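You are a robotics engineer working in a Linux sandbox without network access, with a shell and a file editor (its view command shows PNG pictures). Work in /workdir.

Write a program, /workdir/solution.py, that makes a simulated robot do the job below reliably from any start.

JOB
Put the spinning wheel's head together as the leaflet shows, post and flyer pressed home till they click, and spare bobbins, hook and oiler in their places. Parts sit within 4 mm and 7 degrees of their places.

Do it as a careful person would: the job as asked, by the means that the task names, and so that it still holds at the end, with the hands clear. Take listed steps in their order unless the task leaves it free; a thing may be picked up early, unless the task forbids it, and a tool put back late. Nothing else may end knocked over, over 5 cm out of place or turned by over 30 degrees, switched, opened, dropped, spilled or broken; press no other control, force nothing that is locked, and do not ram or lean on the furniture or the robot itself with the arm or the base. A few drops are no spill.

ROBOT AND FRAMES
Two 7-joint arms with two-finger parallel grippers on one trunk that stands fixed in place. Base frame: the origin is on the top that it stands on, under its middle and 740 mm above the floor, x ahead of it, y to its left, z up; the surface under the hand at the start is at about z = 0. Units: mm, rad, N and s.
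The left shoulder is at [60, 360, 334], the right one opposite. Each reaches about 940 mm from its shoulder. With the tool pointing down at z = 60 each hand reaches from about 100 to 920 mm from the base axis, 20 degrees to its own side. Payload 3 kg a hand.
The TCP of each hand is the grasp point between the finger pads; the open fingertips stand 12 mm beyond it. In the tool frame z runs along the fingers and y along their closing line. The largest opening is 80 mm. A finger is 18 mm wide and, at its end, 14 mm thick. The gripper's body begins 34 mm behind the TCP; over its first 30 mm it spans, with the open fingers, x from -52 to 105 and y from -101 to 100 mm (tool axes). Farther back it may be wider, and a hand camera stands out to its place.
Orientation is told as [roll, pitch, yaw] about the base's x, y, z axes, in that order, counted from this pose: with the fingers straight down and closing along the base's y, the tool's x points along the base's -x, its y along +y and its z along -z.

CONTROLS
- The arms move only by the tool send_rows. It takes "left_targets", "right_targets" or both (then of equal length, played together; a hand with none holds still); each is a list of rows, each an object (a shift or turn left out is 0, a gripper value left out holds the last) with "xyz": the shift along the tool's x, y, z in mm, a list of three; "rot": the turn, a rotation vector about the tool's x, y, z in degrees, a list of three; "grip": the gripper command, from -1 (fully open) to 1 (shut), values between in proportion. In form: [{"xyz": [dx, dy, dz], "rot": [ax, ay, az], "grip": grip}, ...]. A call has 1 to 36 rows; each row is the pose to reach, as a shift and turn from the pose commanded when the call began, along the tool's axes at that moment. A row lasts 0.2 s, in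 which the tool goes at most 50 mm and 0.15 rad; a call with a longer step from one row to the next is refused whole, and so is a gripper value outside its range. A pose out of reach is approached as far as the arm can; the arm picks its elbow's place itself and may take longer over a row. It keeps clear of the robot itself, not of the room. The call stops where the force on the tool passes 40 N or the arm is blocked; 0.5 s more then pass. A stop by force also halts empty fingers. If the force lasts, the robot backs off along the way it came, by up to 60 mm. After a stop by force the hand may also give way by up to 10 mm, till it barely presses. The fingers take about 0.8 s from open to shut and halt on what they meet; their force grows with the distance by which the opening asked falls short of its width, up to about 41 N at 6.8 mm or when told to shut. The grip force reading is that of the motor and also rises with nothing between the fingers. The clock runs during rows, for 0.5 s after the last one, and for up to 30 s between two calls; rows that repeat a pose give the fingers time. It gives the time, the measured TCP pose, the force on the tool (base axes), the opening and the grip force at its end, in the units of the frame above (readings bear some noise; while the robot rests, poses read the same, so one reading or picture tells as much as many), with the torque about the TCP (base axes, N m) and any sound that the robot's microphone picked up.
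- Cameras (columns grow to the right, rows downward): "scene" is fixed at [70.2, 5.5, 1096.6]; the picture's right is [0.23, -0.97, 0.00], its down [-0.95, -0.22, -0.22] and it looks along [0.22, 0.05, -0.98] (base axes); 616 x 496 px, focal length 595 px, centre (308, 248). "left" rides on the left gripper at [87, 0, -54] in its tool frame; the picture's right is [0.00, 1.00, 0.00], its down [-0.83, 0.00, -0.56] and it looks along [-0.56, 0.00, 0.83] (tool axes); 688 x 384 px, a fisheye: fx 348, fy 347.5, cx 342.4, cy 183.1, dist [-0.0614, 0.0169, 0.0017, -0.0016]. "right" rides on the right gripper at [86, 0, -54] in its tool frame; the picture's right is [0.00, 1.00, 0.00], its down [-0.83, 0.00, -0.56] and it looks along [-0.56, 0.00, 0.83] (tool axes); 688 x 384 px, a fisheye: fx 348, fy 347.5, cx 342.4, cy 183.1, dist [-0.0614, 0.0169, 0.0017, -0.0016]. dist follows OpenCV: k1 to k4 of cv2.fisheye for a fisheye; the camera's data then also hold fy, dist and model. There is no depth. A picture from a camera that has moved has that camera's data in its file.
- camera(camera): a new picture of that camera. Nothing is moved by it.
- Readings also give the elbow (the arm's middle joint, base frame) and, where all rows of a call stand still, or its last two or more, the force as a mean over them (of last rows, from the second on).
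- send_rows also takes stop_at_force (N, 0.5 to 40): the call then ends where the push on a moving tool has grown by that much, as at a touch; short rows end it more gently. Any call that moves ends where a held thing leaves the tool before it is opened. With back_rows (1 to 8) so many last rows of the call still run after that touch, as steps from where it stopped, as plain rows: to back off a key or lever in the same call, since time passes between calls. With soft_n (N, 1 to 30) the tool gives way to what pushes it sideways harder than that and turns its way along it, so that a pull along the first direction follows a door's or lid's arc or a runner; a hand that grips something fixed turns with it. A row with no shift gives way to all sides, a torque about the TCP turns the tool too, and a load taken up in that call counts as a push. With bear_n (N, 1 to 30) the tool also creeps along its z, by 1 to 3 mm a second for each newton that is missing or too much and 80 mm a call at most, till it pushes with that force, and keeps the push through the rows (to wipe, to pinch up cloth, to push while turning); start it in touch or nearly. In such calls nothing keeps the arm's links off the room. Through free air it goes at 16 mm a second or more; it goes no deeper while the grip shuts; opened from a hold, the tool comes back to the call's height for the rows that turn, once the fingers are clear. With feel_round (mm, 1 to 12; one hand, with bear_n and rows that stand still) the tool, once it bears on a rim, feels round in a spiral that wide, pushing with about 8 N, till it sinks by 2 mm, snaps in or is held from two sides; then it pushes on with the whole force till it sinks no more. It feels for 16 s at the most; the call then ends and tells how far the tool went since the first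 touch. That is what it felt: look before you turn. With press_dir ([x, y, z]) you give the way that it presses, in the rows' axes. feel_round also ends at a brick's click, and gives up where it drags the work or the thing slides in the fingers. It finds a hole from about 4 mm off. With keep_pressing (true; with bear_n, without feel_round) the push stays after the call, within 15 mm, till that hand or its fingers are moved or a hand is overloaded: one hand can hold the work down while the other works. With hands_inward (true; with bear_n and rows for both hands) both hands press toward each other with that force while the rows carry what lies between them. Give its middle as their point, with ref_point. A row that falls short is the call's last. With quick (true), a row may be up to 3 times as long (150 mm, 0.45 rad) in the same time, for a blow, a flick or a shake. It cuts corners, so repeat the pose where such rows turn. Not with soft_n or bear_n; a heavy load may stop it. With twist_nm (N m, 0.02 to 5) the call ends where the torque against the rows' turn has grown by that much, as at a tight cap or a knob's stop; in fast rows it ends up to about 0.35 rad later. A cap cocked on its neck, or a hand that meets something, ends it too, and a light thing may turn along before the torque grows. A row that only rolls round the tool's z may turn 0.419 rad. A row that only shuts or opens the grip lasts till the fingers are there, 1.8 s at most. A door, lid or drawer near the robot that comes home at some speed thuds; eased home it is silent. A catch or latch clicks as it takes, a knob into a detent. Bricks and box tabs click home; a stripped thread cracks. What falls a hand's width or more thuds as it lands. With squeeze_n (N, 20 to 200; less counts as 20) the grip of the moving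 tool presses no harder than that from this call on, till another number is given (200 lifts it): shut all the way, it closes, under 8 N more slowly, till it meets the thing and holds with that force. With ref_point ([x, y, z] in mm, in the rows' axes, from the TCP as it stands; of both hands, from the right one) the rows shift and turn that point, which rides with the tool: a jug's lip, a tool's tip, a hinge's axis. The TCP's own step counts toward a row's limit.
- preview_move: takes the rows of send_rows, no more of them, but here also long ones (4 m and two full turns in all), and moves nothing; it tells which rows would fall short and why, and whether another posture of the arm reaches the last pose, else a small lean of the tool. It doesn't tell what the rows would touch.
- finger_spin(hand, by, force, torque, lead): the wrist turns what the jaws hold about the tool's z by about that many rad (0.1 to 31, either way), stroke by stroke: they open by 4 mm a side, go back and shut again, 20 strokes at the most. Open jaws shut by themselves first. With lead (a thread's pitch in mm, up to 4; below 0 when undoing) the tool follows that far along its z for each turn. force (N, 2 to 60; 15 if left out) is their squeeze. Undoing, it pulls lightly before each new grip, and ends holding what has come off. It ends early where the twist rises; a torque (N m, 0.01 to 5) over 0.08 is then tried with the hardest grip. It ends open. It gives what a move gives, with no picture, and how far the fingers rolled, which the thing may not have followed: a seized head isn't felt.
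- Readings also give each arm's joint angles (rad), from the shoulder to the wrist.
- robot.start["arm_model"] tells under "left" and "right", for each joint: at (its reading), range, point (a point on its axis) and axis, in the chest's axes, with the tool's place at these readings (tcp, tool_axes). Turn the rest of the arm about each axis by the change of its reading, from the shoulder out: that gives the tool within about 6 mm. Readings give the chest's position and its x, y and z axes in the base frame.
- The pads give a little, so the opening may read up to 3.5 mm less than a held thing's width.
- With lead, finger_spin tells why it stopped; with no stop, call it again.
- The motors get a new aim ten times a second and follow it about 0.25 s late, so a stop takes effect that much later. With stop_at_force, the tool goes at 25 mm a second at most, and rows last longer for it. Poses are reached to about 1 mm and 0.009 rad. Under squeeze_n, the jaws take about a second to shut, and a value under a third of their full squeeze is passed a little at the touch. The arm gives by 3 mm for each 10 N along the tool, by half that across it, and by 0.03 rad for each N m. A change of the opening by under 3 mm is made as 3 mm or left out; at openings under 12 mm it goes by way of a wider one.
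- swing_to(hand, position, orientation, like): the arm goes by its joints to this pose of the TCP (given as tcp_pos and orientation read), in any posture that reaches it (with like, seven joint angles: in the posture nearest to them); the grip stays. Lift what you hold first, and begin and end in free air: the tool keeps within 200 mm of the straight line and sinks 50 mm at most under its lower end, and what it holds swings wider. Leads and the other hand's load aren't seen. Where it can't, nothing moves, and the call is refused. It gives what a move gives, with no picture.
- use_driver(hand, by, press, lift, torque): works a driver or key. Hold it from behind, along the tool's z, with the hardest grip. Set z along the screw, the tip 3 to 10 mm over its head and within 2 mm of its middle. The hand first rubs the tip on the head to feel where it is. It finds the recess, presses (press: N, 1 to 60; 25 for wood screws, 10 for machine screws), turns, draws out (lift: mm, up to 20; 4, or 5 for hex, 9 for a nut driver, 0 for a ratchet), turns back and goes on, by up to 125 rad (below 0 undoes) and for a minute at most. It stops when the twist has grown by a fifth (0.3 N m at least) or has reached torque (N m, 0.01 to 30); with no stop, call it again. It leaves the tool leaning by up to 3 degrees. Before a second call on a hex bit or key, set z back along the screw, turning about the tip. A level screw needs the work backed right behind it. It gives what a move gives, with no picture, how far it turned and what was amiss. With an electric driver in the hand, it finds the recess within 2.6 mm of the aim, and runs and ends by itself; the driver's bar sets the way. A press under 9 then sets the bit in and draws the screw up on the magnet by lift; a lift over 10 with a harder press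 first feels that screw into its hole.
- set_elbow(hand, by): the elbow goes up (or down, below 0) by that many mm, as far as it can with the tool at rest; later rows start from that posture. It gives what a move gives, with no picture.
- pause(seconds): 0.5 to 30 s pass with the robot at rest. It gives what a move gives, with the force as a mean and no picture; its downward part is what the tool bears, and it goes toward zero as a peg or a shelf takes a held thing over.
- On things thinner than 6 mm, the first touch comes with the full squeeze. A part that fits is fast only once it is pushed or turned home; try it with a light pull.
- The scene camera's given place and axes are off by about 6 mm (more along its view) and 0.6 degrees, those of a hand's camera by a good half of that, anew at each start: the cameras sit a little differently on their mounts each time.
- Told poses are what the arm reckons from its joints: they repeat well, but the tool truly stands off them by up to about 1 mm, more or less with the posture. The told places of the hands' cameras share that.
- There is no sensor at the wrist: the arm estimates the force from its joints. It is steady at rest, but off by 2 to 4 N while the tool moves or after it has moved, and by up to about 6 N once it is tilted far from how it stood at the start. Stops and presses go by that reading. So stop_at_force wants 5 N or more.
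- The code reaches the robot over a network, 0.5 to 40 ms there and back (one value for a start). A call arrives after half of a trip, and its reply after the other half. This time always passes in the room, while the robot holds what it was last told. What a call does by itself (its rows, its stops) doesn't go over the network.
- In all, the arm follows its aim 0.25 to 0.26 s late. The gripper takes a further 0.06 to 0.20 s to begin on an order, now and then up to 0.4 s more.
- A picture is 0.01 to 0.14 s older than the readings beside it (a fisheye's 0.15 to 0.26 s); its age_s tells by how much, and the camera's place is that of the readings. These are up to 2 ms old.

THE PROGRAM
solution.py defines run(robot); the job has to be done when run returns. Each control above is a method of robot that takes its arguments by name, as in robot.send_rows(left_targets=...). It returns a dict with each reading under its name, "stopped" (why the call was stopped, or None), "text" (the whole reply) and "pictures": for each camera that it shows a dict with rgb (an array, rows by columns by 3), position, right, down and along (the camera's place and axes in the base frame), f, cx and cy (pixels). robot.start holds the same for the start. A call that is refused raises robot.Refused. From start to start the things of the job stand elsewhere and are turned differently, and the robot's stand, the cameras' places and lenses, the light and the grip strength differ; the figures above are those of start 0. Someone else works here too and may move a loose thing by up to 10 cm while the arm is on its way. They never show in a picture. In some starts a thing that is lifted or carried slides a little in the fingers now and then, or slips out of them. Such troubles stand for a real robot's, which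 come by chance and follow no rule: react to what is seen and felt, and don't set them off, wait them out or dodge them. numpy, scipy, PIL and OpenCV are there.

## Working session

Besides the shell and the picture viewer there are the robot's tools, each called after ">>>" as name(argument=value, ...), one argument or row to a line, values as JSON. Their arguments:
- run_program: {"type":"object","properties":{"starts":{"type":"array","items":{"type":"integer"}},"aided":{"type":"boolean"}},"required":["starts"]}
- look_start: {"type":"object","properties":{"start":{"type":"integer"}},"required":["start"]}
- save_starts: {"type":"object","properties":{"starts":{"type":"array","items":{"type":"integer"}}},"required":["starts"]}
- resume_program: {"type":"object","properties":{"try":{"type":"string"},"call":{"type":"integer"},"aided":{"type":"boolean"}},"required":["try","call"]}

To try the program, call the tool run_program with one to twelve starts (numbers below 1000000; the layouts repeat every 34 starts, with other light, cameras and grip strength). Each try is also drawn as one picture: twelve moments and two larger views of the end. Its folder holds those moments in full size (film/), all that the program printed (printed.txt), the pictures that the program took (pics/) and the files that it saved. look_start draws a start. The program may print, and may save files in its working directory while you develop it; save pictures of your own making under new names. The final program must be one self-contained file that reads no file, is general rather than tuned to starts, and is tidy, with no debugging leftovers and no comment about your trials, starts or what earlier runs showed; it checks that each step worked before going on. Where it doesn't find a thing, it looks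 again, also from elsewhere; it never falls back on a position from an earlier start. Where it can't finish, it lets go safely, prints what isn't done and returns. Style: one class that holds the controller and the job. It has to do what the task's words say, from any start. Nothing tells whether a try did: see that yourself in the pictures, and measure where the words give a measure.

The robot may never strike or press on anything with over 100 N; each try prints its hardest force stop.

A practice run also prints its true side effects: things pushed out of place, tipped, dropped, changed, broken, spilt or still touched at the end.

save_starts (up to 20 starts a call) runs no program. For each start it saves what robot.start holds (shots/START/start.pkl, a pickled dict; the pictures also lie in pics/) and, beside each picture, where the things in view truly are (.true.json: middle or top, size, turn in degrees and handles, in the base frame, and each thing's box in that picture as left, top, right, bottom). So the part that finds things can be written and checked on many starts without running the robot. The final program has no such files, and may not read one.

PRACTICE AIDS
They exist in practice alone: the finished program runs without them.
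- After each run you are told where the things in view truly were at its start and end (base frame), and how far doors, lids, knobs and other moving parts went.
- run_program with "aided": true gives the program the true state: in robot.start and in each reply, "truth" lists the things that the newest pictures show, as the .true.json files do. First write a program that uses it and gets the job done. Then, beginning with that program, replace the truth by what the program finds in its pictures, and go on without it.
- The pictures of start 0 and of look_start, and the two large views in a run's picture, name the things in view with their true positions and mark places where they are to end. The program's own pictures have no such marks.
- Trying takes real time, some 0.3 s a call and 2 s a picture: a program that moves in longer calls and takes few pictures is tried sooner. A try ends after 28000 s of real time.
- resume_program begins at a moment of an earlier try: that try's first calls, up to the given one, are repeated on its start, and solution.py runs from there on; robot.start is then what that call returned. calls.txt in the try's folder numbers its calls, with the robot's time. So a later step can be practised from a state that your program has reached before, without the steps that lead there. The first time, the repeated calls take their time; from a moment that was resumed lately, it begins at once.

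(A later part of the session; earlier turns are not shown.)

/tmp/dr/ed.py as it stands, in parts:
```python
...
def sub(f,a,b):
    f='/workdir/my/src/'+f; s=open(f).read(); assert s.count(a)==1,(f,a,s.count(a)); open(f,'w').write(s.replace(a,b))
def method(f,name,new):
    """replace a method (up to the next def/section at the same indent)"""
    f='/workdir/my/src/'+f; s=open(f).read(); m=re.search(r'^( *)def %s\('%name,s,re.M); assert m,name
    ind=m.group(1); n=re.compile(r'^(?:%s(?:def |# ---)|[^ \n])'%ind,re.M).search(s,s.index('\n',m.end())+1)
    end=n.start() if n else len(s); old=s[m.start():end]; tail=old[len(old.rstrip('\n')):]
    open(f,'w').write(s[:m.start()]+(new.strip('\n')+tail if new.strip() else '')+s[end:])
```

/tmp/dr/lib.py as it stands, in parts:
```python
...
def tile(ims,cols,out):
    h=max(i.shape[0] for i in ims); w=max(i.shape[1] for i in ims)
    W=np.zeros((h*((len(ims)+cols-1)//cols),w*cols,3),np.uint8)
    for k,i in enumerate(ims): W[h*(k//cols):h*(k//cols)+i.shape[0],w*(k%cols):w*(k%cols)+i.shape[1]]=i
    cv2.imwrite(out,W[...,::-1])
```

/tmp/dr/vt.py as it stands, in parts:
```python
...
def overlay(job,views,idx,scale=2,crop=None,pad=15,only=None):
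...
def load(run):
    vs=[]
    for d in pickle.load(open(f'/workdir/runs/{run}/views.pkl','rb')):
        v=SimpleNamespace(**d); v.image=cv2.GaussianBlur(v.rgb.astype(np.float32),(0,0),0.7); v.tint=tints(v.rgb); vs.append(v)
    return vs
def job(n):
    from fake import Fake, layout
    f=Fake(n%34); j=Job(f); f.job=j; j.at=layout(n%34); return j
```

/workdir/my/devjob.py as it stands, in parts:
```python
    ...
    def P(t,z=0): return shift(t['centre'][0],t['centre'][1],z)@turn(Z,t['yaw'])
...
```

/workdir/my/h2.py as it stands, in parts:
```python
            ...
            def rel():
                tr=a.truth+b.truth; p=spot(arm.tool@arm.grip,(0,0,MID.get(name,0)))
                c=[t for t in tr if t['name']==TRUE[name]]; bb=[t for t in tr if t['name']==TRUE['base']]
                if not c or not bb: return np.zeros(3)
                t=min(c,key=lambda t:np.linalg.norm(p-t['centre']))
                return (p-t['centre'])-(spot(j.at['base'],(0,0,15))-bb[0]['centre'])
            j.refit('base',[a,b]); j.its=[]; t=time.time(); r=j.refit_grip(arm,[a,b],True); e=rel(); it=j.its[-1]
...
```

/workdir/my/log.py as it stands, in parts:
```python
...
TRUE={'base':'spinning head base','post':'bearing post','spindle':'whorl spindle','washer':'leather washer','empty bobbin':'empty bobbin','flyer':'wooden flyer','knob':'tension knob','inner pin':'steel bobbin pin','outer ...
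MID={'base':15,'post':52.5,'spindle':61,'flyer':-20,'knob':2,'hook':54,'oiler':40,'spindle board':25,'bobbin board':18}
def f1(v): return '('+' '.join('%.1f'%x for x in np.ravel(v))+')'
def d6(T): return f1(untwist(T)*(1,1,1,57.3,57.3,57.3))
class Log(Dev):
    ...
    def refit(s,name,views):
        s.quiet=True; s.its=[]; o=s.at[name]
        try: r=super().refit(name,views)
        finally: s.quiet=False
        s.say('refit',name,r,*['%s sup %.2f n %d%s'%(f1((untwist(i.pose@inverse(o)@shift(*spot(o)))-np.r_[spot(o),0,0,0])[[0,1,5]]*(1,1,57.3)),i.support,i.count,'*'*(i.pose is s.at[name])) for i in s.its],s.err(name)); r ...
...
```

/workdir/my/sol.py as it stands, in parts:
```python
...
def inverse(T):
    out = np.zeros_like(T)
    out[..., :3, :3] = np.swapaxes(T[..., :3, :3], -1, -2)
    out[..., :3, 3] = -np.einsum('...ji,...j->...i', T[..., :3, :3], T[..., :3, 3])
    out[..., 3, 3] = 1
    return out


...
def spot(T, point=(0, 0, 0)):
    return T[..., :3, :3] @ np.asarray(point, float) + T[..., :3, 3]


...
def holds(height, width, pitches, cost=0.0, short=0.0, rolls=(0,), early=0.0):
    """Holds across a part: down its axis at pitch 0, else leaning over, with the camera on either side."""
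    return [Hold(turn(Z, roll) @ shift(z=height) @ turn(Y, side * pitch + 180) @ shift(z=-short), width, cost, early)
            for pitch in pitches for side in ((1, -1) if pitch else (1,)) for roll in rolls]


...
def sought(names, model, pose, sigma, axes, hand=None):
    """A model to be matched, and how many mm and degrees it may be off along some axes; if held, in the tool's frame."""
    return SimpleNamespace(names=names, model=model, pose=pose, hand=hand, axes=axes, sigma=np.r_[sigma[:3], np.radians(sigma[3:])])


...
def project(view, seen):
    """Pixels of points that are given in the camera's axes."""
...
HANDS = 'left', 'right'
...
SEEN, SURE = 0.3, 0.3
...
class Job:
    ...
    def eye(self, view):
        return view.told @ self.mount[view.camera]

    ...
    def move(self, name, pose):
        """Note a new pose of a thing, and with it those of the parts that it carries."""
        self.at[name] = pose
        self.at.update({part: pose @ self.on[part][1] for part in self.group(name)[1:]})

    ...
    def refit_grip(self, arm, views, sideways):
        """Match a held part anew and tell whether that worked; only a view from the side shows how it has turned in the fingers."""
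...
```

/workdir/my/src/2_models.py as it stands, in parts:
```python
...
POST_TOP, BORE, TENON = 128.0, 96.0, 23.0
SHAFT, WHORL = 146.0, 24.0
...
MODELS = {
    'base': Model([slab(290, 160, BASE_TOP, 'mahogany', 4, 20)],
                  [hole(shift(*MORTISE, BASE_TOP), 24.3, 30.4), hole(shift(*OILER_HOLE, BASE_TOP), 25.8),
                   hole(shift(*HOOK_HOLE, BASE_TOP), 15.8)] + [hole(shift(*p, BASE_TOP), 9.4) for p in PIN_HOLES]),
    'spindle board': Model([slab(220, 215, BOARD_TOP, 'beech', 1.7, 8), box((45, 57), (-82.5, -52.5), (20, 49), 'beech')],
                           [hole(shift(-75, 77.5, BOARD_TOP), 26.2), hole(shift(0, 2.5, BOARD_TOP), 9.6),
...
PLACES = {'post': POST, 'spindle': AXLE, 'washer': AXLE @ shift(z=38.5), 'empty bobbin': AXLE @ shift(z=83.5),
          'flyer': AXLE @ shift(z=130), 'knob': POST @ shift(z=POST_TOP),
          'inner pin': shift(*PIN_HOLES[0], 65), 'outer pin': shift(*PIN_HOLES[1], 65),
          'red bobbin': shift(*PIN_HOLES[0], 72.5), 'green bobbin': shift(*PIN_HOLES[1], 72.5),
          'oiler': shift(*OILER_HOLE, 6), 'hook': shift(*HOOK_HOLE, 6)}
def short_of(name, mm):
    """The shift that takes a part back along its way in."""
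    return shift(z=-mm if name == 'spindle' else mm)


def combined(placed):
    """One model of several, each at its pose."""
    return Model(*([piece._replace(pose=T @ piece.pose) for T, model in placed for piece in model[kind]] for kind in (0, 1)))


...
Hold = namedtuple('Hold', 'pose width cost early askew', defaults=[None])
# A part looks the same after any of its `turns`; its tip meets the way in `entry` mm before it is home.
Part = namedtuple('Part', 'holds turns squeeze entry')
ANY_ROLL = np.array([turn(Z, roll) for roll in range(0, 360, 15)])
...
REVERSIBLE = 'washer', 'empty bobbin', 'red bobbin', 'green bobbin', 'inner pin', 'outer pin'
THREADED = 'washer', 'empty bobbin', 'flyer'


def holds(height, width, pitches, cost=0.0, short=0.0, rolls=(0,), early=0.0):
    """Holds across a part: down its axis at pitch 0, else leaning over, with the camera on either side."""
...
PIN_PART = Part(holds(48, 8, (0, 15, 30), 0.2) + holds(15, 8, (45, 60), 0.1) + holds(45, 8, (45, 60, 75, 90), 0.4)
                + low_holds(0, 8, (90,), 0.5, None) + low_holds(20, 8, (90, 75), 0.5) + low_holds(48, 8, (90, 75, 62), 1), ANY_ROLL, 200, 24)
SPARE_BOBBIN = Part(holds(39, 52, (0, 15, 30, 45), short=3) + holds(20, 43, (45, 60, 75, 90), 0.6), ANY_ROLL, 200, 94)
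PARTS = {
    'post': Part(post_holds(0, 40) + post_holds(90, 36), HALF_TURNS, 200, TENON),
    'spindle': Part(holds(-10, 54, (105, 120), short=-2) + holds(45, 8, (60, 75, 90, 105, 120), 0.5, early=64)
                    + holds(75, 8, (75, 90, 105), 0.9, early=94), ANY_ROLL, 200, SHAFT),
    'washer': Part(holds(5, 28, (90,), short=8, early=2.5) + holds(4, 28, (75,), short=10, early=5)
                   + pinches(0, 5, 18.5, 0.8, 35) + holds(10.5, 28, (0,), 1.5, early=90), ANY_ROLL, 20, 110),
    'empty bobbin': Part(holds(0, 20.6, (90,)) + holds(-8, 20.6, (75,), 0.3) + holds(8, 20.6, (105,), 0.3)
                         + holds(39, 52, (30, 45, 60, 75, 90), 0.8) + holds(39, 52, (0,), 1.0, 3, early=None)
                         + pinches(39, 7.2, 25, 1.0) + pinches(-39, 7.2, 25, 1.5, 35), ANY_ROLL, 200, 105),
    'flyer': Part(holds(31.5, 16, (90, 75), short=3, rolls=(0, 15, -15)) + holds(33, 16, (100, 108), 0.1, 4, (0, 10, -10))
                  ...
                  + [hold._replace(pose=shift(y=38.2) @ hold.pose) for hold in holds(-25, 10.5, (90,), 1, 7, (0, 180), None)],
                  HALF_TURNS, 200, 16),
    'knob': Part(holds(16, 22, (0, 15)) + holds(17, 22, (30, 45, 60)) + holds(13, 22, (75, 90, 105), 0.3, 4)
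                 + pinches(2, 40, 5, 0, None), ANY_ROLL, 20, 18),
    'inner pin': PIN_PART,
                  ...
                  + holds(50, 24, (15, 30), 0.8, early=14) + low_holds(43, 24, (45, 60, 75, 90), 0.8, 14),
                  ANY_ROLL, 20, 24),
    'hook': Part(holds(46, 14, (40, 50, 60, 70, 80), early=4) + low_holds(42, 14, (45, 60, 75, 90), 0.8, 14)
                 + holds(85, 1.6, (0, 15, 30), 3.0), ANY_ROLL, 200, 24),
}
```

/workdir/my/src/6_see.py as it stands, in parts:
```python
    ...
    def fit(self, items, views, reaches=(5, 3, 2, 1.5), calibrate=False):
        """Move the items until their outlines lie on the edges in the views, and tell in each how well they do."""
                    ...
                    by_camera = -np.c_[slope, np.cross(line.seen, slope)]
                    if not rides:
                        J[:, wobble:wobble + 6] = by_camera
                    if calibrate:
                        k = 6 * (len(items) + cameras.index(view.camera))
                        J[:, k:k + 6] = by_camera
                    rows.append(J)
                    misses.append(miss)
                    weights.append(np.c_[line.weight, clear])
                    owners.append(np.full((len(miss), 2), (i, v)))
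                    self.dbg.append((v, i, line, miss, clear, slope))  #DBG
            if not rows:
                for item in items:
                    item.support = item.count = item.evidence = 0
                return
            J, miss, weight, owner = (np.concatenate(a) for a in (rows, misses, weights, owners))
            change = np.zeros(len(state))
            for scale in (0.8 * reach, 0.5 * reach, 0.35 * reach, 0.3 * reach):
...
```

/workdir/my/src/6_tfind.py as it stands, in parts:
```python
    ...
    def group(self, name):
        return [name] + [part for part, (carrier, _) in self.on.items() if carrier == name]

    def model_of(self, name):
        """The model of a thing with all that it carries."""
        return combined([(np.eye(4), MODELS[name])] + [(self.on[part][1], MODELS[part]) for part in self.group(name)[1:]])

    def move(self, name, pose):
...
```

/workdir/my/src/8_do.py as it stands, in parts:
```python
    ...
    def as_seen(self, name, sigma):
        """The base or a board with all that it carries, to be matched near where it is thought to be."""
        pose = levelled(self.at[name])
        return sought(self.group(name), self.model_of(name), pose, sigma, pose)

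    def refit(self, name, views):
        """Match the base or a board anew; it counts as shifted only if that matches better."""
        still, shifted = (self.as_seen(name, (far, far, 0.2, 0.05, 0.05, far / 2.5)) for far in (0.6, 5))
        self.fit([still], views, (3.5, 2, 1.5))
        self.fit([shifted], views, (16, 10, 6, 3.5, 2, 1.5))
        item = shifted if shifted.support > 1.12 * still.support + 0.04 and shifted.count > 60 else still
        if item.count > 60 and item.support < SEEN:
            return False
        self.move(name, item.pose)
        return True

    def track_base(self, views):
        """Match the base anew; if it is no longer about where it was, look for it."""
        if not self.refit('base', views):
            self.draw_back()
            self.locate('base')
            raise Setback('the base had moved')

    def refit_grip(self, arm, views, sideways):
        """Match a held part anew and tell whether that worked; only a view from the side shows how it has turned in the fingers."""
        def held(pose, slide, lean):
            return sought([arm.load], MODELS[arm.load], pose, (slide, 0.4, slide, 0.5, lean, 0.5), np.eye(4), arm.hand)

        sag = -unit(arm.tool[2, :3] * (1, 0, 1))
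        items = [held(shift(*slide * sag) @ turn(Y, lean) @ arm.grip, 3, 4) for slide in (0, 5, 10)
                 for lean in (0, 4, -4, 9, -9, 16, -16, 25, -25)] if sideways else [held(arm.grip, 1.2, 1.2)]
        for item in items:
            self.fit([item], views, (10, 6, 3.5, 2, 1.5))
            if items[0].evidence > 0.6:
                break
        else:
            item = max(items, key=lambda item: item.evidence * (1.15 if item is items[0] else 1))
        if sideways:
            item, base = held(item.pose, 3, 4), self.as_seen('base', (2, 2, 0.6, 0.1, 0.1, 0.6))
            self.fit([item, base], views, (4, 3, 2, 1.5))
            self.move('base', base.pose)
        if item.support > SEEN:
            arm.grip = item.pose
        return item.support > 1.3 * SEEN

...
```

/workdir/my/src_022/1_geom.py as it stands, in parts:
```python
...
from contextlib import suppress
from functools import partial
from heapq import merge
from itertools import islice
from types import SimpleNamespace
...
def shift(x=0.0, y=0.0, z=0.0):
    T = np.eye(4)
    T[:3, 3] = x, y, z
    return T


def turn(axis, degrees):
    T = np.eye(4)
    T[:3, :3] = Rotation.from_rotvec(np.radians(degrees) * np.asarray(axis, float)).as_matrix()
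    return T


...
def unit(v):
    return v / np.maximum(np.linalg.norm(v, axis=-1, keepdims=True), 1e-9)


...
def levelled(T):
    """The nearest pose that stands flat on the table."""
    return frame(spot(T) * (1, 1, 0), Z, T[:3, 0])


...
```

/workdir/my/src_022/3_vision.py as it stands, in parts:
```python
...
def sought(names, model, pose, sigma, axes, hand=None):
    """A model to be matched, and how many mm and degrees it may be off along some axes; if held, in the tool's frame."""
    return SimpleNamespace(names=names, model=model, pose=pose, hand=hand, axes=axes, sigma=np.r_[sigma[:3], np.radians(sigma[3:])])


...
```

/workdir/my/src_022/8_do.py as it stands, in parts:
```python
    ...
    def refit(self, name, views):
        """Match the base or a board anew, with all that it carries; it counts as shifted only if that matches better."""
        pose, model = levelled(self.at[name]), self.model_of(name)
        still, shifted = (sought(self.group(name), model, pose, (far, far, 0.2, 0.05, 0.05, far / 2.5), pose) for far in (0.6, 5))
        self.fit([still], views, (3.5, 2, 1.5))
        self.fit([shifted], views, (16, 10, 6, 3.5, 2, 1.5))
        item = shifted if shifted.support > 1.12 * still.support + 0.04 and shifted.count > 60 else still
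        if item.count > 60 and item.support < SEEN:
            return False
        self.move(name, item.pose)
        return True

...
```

View /workdir/my/v.png

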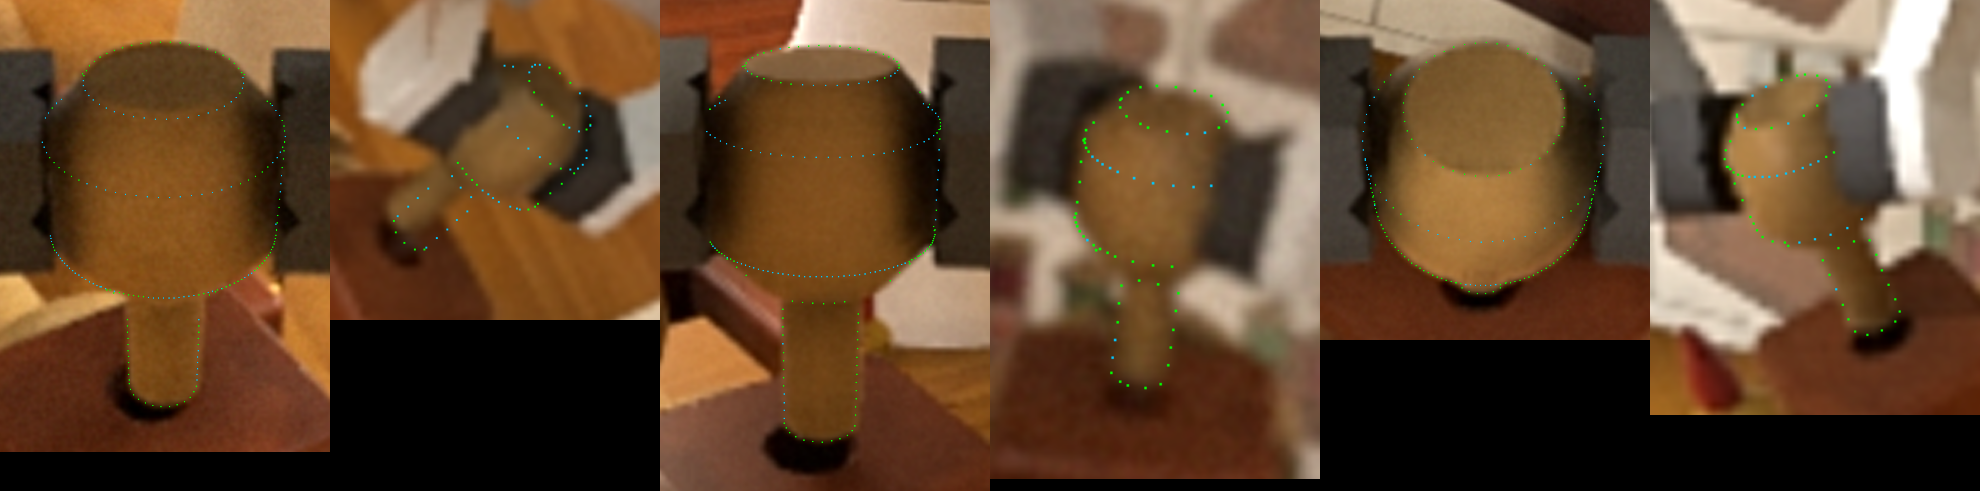

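```bash
cd /workdir/my; export OMP_NUM_THREADS=1 OPENBLAS_NUM_THREADS=1; python3 - <<'Q'
from ed import *
sub('3_vision.py','''    return SimpleNamespace(names=names, model=model, pose=pose, hand=hand, axes=axes, sigma=np.r_[sigma[:3], np.radians(sigma[3:])])''',
'''    return SimpleNamespace(names=names, model=model, pose=pose, hand=hand, axes=axes, focus=None,
                           sigma=np.r_[sigma[:3], np.radians(sigma[3:])])''')
sub('6_see.py',"""                    weights.append(np.c_[line.weight, clear])
""","""                    nearness = 1 if item.focus is None else 2 / (1 + np.sum((line.points - item.focus) ** 2, 1) / 30 ** 2)
                    weights.append(np.c_[line.weight * nearness, clear])
""")
sub('2_models.py',"""# A part looks the same after any of its `turns`; its tip meets the way in `entry` mm before it is home.
Part = namedtuple('Part', 'holds turns squeeze entry')""","""# A part looks the same after any of its `turns`; its `tip`, a height on its axis, meets the way in `entry` mm before it is home.
Part = namedtuple('Part', 'holds turns squeeze tip entry')""")
sub('2_models.py',"ANY_ROLL, 200, 24)\nSPARE","ANY_ROLL, 200, -59, 24)\nSPARE")
sub('2_models.py',"ANY_ROLL, 200, 94)","ANY_ROLL, 200, -42.5, 94)")
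sub('2_models.py',"HALF_TURNS, 200, TENON)","HALF_TURNS, 200, -TENON, TENON)")
sub('2_models.py',"ANY_ROLL, 200, SHAFT)","ANY_ROLL, 200, SHAFT, SHAFT)")
sub('2_models.py',"ANY_ROLL, 20, 110)","ANY_ROLL, 20, -2.5, 110)")
sub('2_models.py',"ANY_ROLL, 200, 105)","ANY_ROLL, 200, -42.5, 105)")
sub('2_models.py',"HALF_TURNS, 200, 16)","HALF_TURNS, 200, 0, 16)")
sub('2_models.py',"ANY_ROLL, 20, 18)","ANY_ROLL, 20, -18, 18)")
sub('2_models.py',"ANY_ROLL, 20, 24)","ANY_ROLL, 20, 0, 24)")
sub('2_models.py',"3.0), ANY_ROLL, 200, 24)","3.0), ANY_ROLL, 200, 0, 24)")
sub('2_models.py','''def combined(placed):''','''def mouth(name):
    """Where on the base a part's way in begins."""
    return spot(PLACES[name] @ short_of(name, PARTS[name].entry), PARTS[name].tip * Z)


def combined(placed):''')
sub('8_do.py',"""        if sideways:
            item, base = held(item.pose, 3, 4), self.as_seen('base', (2, 2, 0.6, 0.1, 0.1, 0.6))
            self.fit([item, base], views, (4, 3, 2, 1.5))
            self.move('base', base.pose)
        if item.support > SEEN:
            arm.grip = item.pose
""","""        base = self.as_seen('base', (2, 2, 0.5, 0.1, 0.1, 0.3))
        base.focus, item.sigma = mouth(arm.load), item.sigma / 2
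        self.fit([item, base], views, (6, 4, 3, 2, 1.5))
        if base.support > SEEN:
            self.move('base', base.pose)
        if item.support > SEEN:
            arm.grip = item.pose
""")
sub('../h2.py',"bb=[t for t in tr if t['name']==TRUE['base']]","ref='post' if name in ('knob','spindle') else 'base'; bb=[t for t in tr if t['name']==TRUE[ref]]")
sub('../h2.py',"spot(j.at['base'],(0,0,15))","spot(j.at[ref],(0,0,MID[ref]))")
Q
./build.sh; python3 h2.py 022 | cut -c1-110
```

```text
start100 19 post True (0.5 -0.4 -0.9) sup 0.79 ev 0.76 n 1047 (-0.2 0.1 0.7 0.4 1.4 -0.0) first 0.76 [0.76] 0.
start100 47 knob True (-1.4 0.9 -0.1) sup 0.52 ev 0.55 n 522 (-0.7 0.2 0.6 -0.2 -0.8 0.0) first 0.55 [0.55 0.4
start100 66 oiler True (0.9 0.5 0.2) sup 0.68 ev 0.65 n 829 (0.6 0.0 -0.3 -0.0 0.0 0.0) first 0.65 [0.65] 0.6s
start71 23 post True (0.2 -0.6 0.3) sup 0.65 ev 0.62 n 578 (-0.5 0.2 -0.9 0.1 -0.9 -0.0) first 0.62 [0.62] 0.2
start71 36 spindle True (0.1 1.9 -0.4) sup 0.73 ev 0.66 n 464 (-2.0 0.1 0.3 -0.0 5.0 -0.1) first 0.55 [0.66 0.
start71 39 spindle True (0.8 0.5 -4.8) sup 0.60 ev 0.55 n 472 (-0.7 -0.0 0.4 0.0 0.4 0.1) first 0.55 [0.61 0.6
start71 44 spindle True (1.9 0.2 -4.2) sup 0.64 ev 0.57 n 469 (-0.3 -0.0 -0.2 -0.0 0.6 -0.1) first 0.57 [0.63 
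start71 57 spindle True (0.2 0.4 -3.9) sup 0.67 ev 0.63 n 451 (0.7 -0.0 -0.1 0.0 -0.9 0.0) first 0.63 [0.63] 0
start71 59 spindle True (-0.4 -1.5 -4.1) sup 0.72 ev 0.70 n 459 (0.6 -0.0 0.0 0.0 -0.2 -0.0) first 0.70 [0.7] 
start71 61 spindle True (-0.3 -2.2 -4.1) sup 0.71 ev 0.64 n 464 (0.8 -0.0 -0.4 0.0 -0.8 -0.2) first 0.64 [0.64
start73 22 post True (-0.2 -1.1 0.9) sup 0.44 ev 0.46 n 794 (-1.0 0.4 0.5 0.6 -1.1 0.3) first 0.46 [0.46 0.45 
start73 44 flyer True (-0.4 2.6 0.9) sup 0.59 ev 0.54 n 255 (-0.5 0.1 0.6 0.1 -2.7 -0.2) first 0.54 [0.54 0.54
start77 29 post True (-0.9 0.7 -0.9) sup 0.75 ev 0.74 n 1192 (-0.2 0.1 0.1 0.2 -0.0 0.1) first 0.74 [0.74] 0.3
start85 41 knob True (-0.2 -3.1 -0.1) sup 0.44 ev 0.42 n 543 (0.4 0.2 -0.2 0.0 -0.5 0.0) first 0.42 [0.52 0.52
start90 20 post True (-0.2 0.2 0.4) sup 0.60 ev 0.58 n 555 (0.2 -0.0 0.3 -0.1 -1.1 0.1) first 0.58 [0.64 0.63 
start90 29 spindle True (-0.7 0.2 0.3) sup 0.64 ev 0.60 n 1742 (0.7 0.1 0.5 -0.0 -3.2 -0.2) first 0.35 [0.6  0
start94 27 spindle True (-1.4 -1.1 0.8) sup 0.80 ev 0.78 n 646 (1.2 -0.0 0.7 -0.0 4.6 0.2) first 0.78 [0.78] 0
start94 50 knob True (-3.0 0.4 -0.0) sup 0.59 ev 0.58 n 476 (0.7 0.1 -0.6 -0.0 0.5 -0.0) first 0.58 [0.59 0.59
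start94 61 outer pin True (-0.4 0.5 -0.5) sup 0.76 ev 0.66 n 608 (-1.0 -0.0 -0.4 0.1 -1.3 0.1) first 0.66 [0.6
start98 19 post True (-0.3 -0.5 -0.5) sup 0.78 ev 0.75 n 1124 (-0.1 -0.0 0.1 0.3 0.3 -0.0) first 0.75 [0.75] 0
```

```bash
cd /workdir/my; export OMP_NUM_THREADS=1 OPENBLAS_NUM_THREADS=1; cat > h3.py <<'Q'
from vt import *
from log import TRUE,MID,d6,f1
ims=[]
for run,i in (('022_start85',41),('022_start94',50)):
    vs=load(run); j=job(int(run.split('start')[1])); a,b=vs[i:i+2]
    w,name,grip=a.holds[a.camera]
    j.at=dict(a.at); j.on=dict(a.on); j.mount=a.mount; arm=j.arms[a.camera]; arm.load,arm.grip=name,grip; arm.tool=a.tools[a.camera]
    print(d6(a.mount[a.camera]),d6(b.mount[b.camera]),spot(j.at['post'],(0,0,52.5)))
    j.refit('base',[a,b]); print(spot(j.at['post'],(0,0,52.5))); j.refit_grip(arm,[a,b],True)
    print(w,[t for t in a.truth if t['name'] in (TRUE[name],TRUE['post'],TRUE['base'])],spot(arm.tool@arm.grip,(0,0,2)),(arm.tool@arm.grip)[:3,2],spot(j.at['post'],(0,0,52.5)),arm.tool[:3,1])
    for k,v in enumerate((a,b)):
        im=overlay(j,[a,b],[k],4)[0][::-1,::-1]; c=(project(v,spot(inverse(j.eye(v)),spot(j.at['post'],(0,0,128))))*4).astype(int); r=300 if k==0 else 200
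        ims.append(cv2.resize(np.ascontiguousarray(im[max(c[1]-r,0):c[1]+r,max(c[0]-r,0):c[0]+r][::-1,::-1]),(480,480)))
tile(ims,4,'v.png')
Q
python3 h3.py
```

```text
(0.9 1.4 -0.4 -0.3 0.3 0.1) (-7.0 -4.9 -0.4 -0.4 0.0 0.0) [262.25 -92.23  82.56]
[262.48 -92.5   82.4 ]
21.1 [{'name': 'spinning head base', 'centre': [307.0, -151.0, 15.0], 'size': [290.0, 160.0, 30.0], 'yaw': -85.0, 'tilt': 0, 'foot_top_z': [0.0, 30.0]}, {'name': 'tension knob', 'centre': [262.0, -91.0, 182.0], 'size': [22.0, 22.0, 40.0], 'yaw': 160.0, 'tilt': 1, 'foot_top_z': [161.0, 202.0]}, {'name': 'bearing post', 'centre': [262.0, -94.0, 82.0], 'size': [36.0, 40.0, 152.0], 'yaw': -85.0, 'tilt': 0, 'foot_top_z': [7.0, 158.0]}] [262.11 -92.21 182.24] [0.   0.01 1.  ] [262.35 -92.16  82.29] [ 0.91 -0.42 -0.  ]
(1.0 0.4 -0.9 -0.2 0.2 0.1) (2.4 0.1 2.9 -0.2 -0.1 0.0) [409.3 349.7  82.5]
[409.02 349.93  82.42]
21.1 [{'name': 'spinning head base', 'centre': [337.0, 338.0, 15.0], 'size': [290.0, 160.0, 30.0], 'yaw': 155.0, 'tilt': 0, 'foot_top_z': [0.0, 30.0]}, {'name': 'tension knob', 'centre': [409.0, 350.0, 182.0], 'size': [22.0, 22.0, 40.0], 'yaw': -134.0, 'tilt': 1, 'foot_top_z': [161.0, 202.0]}, {'name': 'bearing post', 'centre': [408.0, 350.0, 82.0], 'size': [36.0, 40.0, 152.0], 'yaw': 155.0, 'tilt': 0, 'foot_top_z': [7.0, 158.0]}] [408.27 349.77 182.46] [0.01 0.01 1.  ] [410.23 349.38  82.47] [-0.35  0.94 -0.  ]
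```

View /workdir/my/v.png

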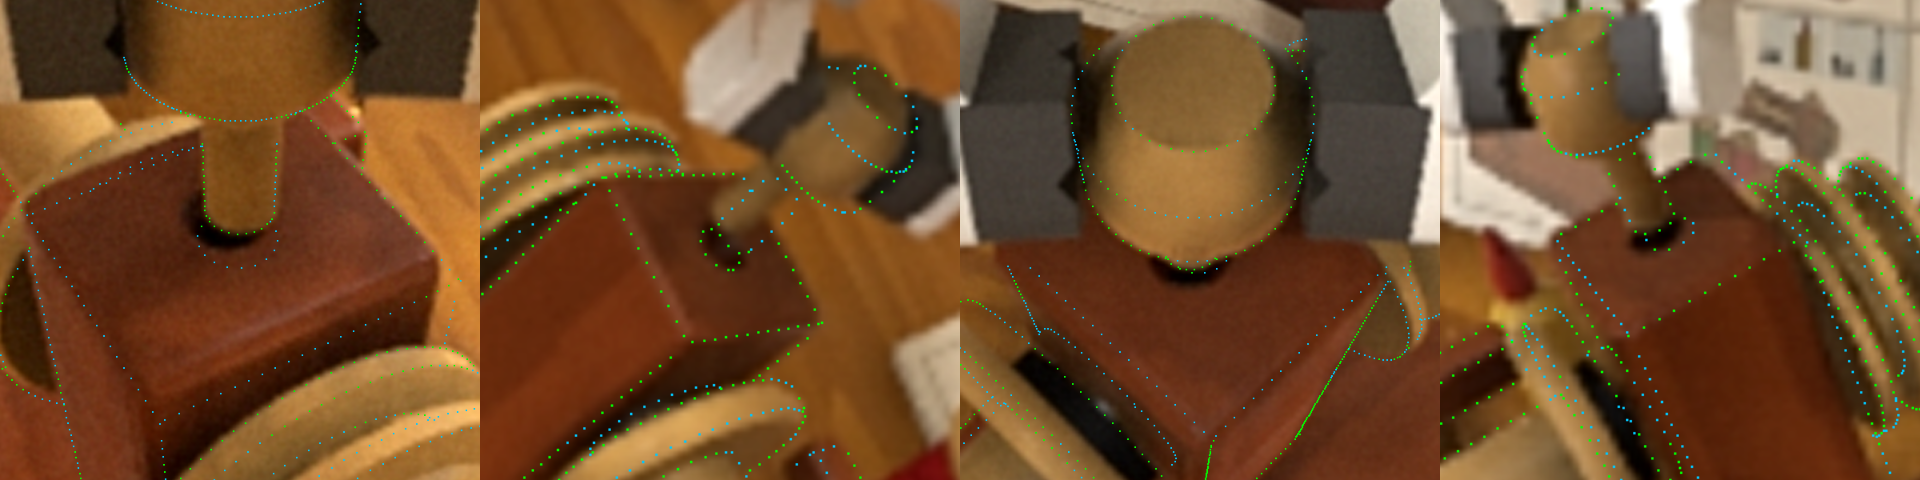

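```bash
cd /workdir/my; export OMP_NUM_THREADS=1 OPENBLAS_NUM_THREADS=1; python3 - <<'Q'
from ed import *
sub('2_models.py',"""THREADED = 'washer', 'empty bobbin', 'flyer'
""","""THREADED = 'washer', 'empty bobbin', 'flyer'
GOES_ON = {'spindle': ['post'], 'knob': ['post'], 'red bobbin': ['inner pin'], 'green bobbin': ['outer pin'],
           **dict.fromkeys(THREADED, ['post', 'spindle'])}
""")
sub('6_tfind.py','''    def model_of(self, name):
        """The model of a thing with all that it carries."""
        return combined([(np.eye(4), MODELS[name])] + [(self.on[part][1], MODELS[part]) for part in self.group(name)[1:]])
''','''    def model_of(self, name, parts=None):
        """The model of a thing with all that it carries, or with some of those parts."""
        parts = self.group(name)[1:] if parts is None else parts
        return combined([(np.eye(4), MODELS[name])] + [(self.on[part][1], MODELS[part]) for part in parts])
''')
method('8_do.py','as_seen','')
sub('8_do.py',"""        still, shifted = (self.as_seen(name, (far, far, 0.2, 0.05, 0.05, far / 2.5)) for far in (0.6, 5))
""","""        pose, model = levelled(self.at[name]), self.model_of(name)
        still, shifted = (sought(self.group(name), model, pose, (far, far, 0.2, 0.05, 0.05, far / 2.5), pose) for far in (0.6, 5))
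""")
method('8_do.py','refit_grip','''
    def match_held(self, arm, views, sideways):
        """The best match of a held part; only a view from the side shows how it has slid or turned between the fingers."""
        slide, lean = (3, 4) if sideways else (1.2, 1.2)
        sag, items = -unit(arm.tool[2, :3] * (1, 0, 1)), []
        for slid, turned in product((0, 5, 10), (0, 4, -4, 9, -9, 16, -16, 25, -25)):
            pose = shift(*slid * sag) @ turn(Y, turned) @ arm.grip
            items.append(sought([arm.load], MODELS[arm.load], pose, (slide, 0.4, slide, 0.5, lean, 0.5), np.eye(4), arm.hand))
            self.fit(items[-1:], views, (10, 6, 3.5, 2, 1.5))
            if not sideways or items[0].evidence > 0.65:
                break
        return max(items, key=lambda item: item.evidence * (1.1 if item is items[0] else 1))

    def take_aim(self, arm, watchers, sideways):
        """Match a held part and the base about its way in, each against the other; tell whether the part matched well."""
        views = [self.snap(watcher.hand) for watcher in watchers]
        self.track_base(views)
        match, parts, pairs = self.match_held(arm, views, sideways), GOES_ON.get(arm.load, []), []
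        for offset in [(0, 0), *2.2 * ANY_ROLL[::4, :2, 0]]:
            pose = levelled(self.at['base']) @ shift(*offset)
            base = sought(['base', *parts], self.model_of('base', parts), pose, (2, 2, 0.6, 0.1, 0.1, 0.3), pose @ shift(*mouth(arm.load)))
            base.focus = mouth(arm.load)
            pairs.append((copy(match), base))
            self.fit(pairs[-1], views, (6, 4, 3, 2, 1.5))
        held, base = max(pairs, key=lambda pair: (pair[0].evidence + pair[1].evidence) * (1.02 if pair is pairs[0] else 1))
        if base.support > SEEN:
            self.move('base', base.pose)
        if held.support > SEEN:
            arm.grip = held.pose
        return held.support > 1.3 * SEEN
''')
sub('1_geom.py',"from functools import partial","from copy import copy\nfrom functools import partial")
sub('1_geom.py',"from itertools import islice","from itertools import islice, product")
Q
./build.sh; cat > h2.py <<'Q'
from vt import *
import glob
from log import TRUE,MID,d6,f1
class J(Job):
    def fit(s,items,*a,**k): super().fit(items,*a,**k); s.its.append(items)
    def snap(s,c): return s.V[c]
E=[]
for run in sorted(glob.glob('/workdir/runs/%s_*'%sys.argv[1])):
    run=run.split('/')[-1]; vs=load(run); j=job(int(run.split('start')[1])); j.__class__=J; last=None
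    for i,(a,b) in enumerate(zip(vs,vs[1:])):
        if a.camera in HANDS and b.camera in HANDS and a.camera!=b.camera and a.holds[a.camera][1] and np.allclose(a.tools[a.camera],b.tools[a.camera],atol=.5):
            w,name,grip=a.holds[a.camera]
            if name==last: continue
            last=name; out=[]
            for W in ([a],[a,b]):
                j.its=[]; j.V={a.camera:a,b.camera:b}
                j.at=dict(a.at); j.on=dict(a.on); j.mount=a.mount; arm=j.arms[a.camera]; arm.load,arm.grip=name,grip; arm.tool=a.tools[a.camera]
                def rel():
                    tr=a.truth+b.truth; p=spot(arm.tool@arm.grip,(0,0,MID.get(name,0))); ref='post' if name in ('knob','spindle') else 'base'
                    c=[t for t in tr if t['name']==TRUE[name]]; bb=[t for t in tr if t['name']==TRUE[ref]]
                    if not c or not bb: return np.zeros(3)
                    t=min(c,key=lambda t:np.linalg.norm(p-t['centre']))
                    return (p-t['centre'])-(spot(j.at[ref],(0,0,MID[ref]))-bb[0]['centre'])
                t=time.time(); r=j.take_aim(arm,[j.arms[v.camera] for v in W],len(W)>1); e=rel(); P=j.its[-7:]; it=max(P,key=lambda p:p[0].evidence+p[1].evidence)
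                out+=[r,f1(e),'%.2f %.2f n%d (first %.2f)'%(it[0].support,it[1].support,it[1].count,P[0][1].support)]; E.append(e)
            print(run[9:],i,name,*out,'%.1fs'%(time.time()-t))
print(np.median(np.abs(E[::2]),0),np.median(np.abs(E[1::2]),0))
Q
python3 h2.py 022
```

```text
100 19 post True (0.1 -0.1 -0.6) 0.91 0.74 n47 (first 0.62) True (0.4 -0.4 -0.8) 0.80 0.77 n255 (first 0.77) 1.5s
100 47 knob True (-1.1 0.6 -0.1) 0.50 0.63 n274 (first 0.60) True (-1.0 0.7 -0.1) 0.49 0.52 n456 (first 0.52) 3.5s
100 66 oiler True (0.7 0.8 0.0) 0.69 0.76 n276 (first 0.76) True (1.0 0.5 0.3) 0.68 0.79 n464 (first 0.78) 2.5s
71 23 post True (0.3 -0.6 0.3) 0.58 0.72 n37 (first 0.72) True (0.2 -0.7 0.3) 0.65 0.74 n142 (first 0.74) 3.3s
71 36 spindle True (-0.4 -0.8 -4.1) 0.65 0.56 n37 (first 0.55) True (-0.0 1.8 -0.4) 0.74 0.65 n375 (first 0.64) 3.5s
73 22 post True (-0.5 2.2 0.9) 0.58 0.78 n18 (first 0.69) True (-0.4 -1.8 0.8) 0.48 0.59 n115 (first 0.53) 3.6s
73 44 flyer True (0.9 0.2 -1.2) 0.53 0.73 n37 (first 0.73) True (0.6 0.7 1.0) 0.59 0.44 n126 (first 0.48) 4.7s
77 29 post True (-1.1 0.4 -1.3) 0.79 0.80 n171 (first 0.69) True (-0.9 0.7 -0.9) 0.75 0.78 n352 (first 0.77) 2.5s
85 41 knob True (-0.5 -0.0 -0.3) 0.48 0.62 n251 (first 0.61) True (-0.6 -0.1 -0.4) 0.51 0.66 n428 (first 0.66) 3.8s
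90 20 post True (0.1 -1.0 0.5) 0.58 0.80 n46 (first 0.80) True (-0.4 -0.3 -0.7) 0.61 0.79 n153 (first 0.76) 3.3s
90 29 spindle False (-1.7 4.9 -0.1) 0.28 0.70 n7 (first 0.61) True (-1.1 0.2 0.4) 0.64 0.61 n320 (first 0.61) 5.6s
94 27 spindle True (-2.1 0.6 0.7) 0.81 0.80 n43 (first 0.80) True (-2.2 -1.2 1.1) 0.81 0.66 n387 (first 0.66) 3.7s
94 50 knob True (0.1 -0.2 -0.8) 0.60 0.51 n200 (first 0.49) True (-0.1 -0.3 -0.7) 0.60 0.61 n406 (first 0.54) 3.4s
94 61 outer pin True (-1.2 3.5 -0.2) 0.97 0.60 n102 (first 0.60) True (-0.9 1.3 -0.5) 0.76 0.57 n173 (first 0.57) 1.5s
98 19 post True (0.4 -1.6 -0.5) 0.93 0.69 n72 (first 0.64) True (-0.3 -0.4 -0.5) 0.78 0.59 n194 (first 0.58) 1.5s
[0.49 0.62 0.52] [0.58 0.65 0.52]
```

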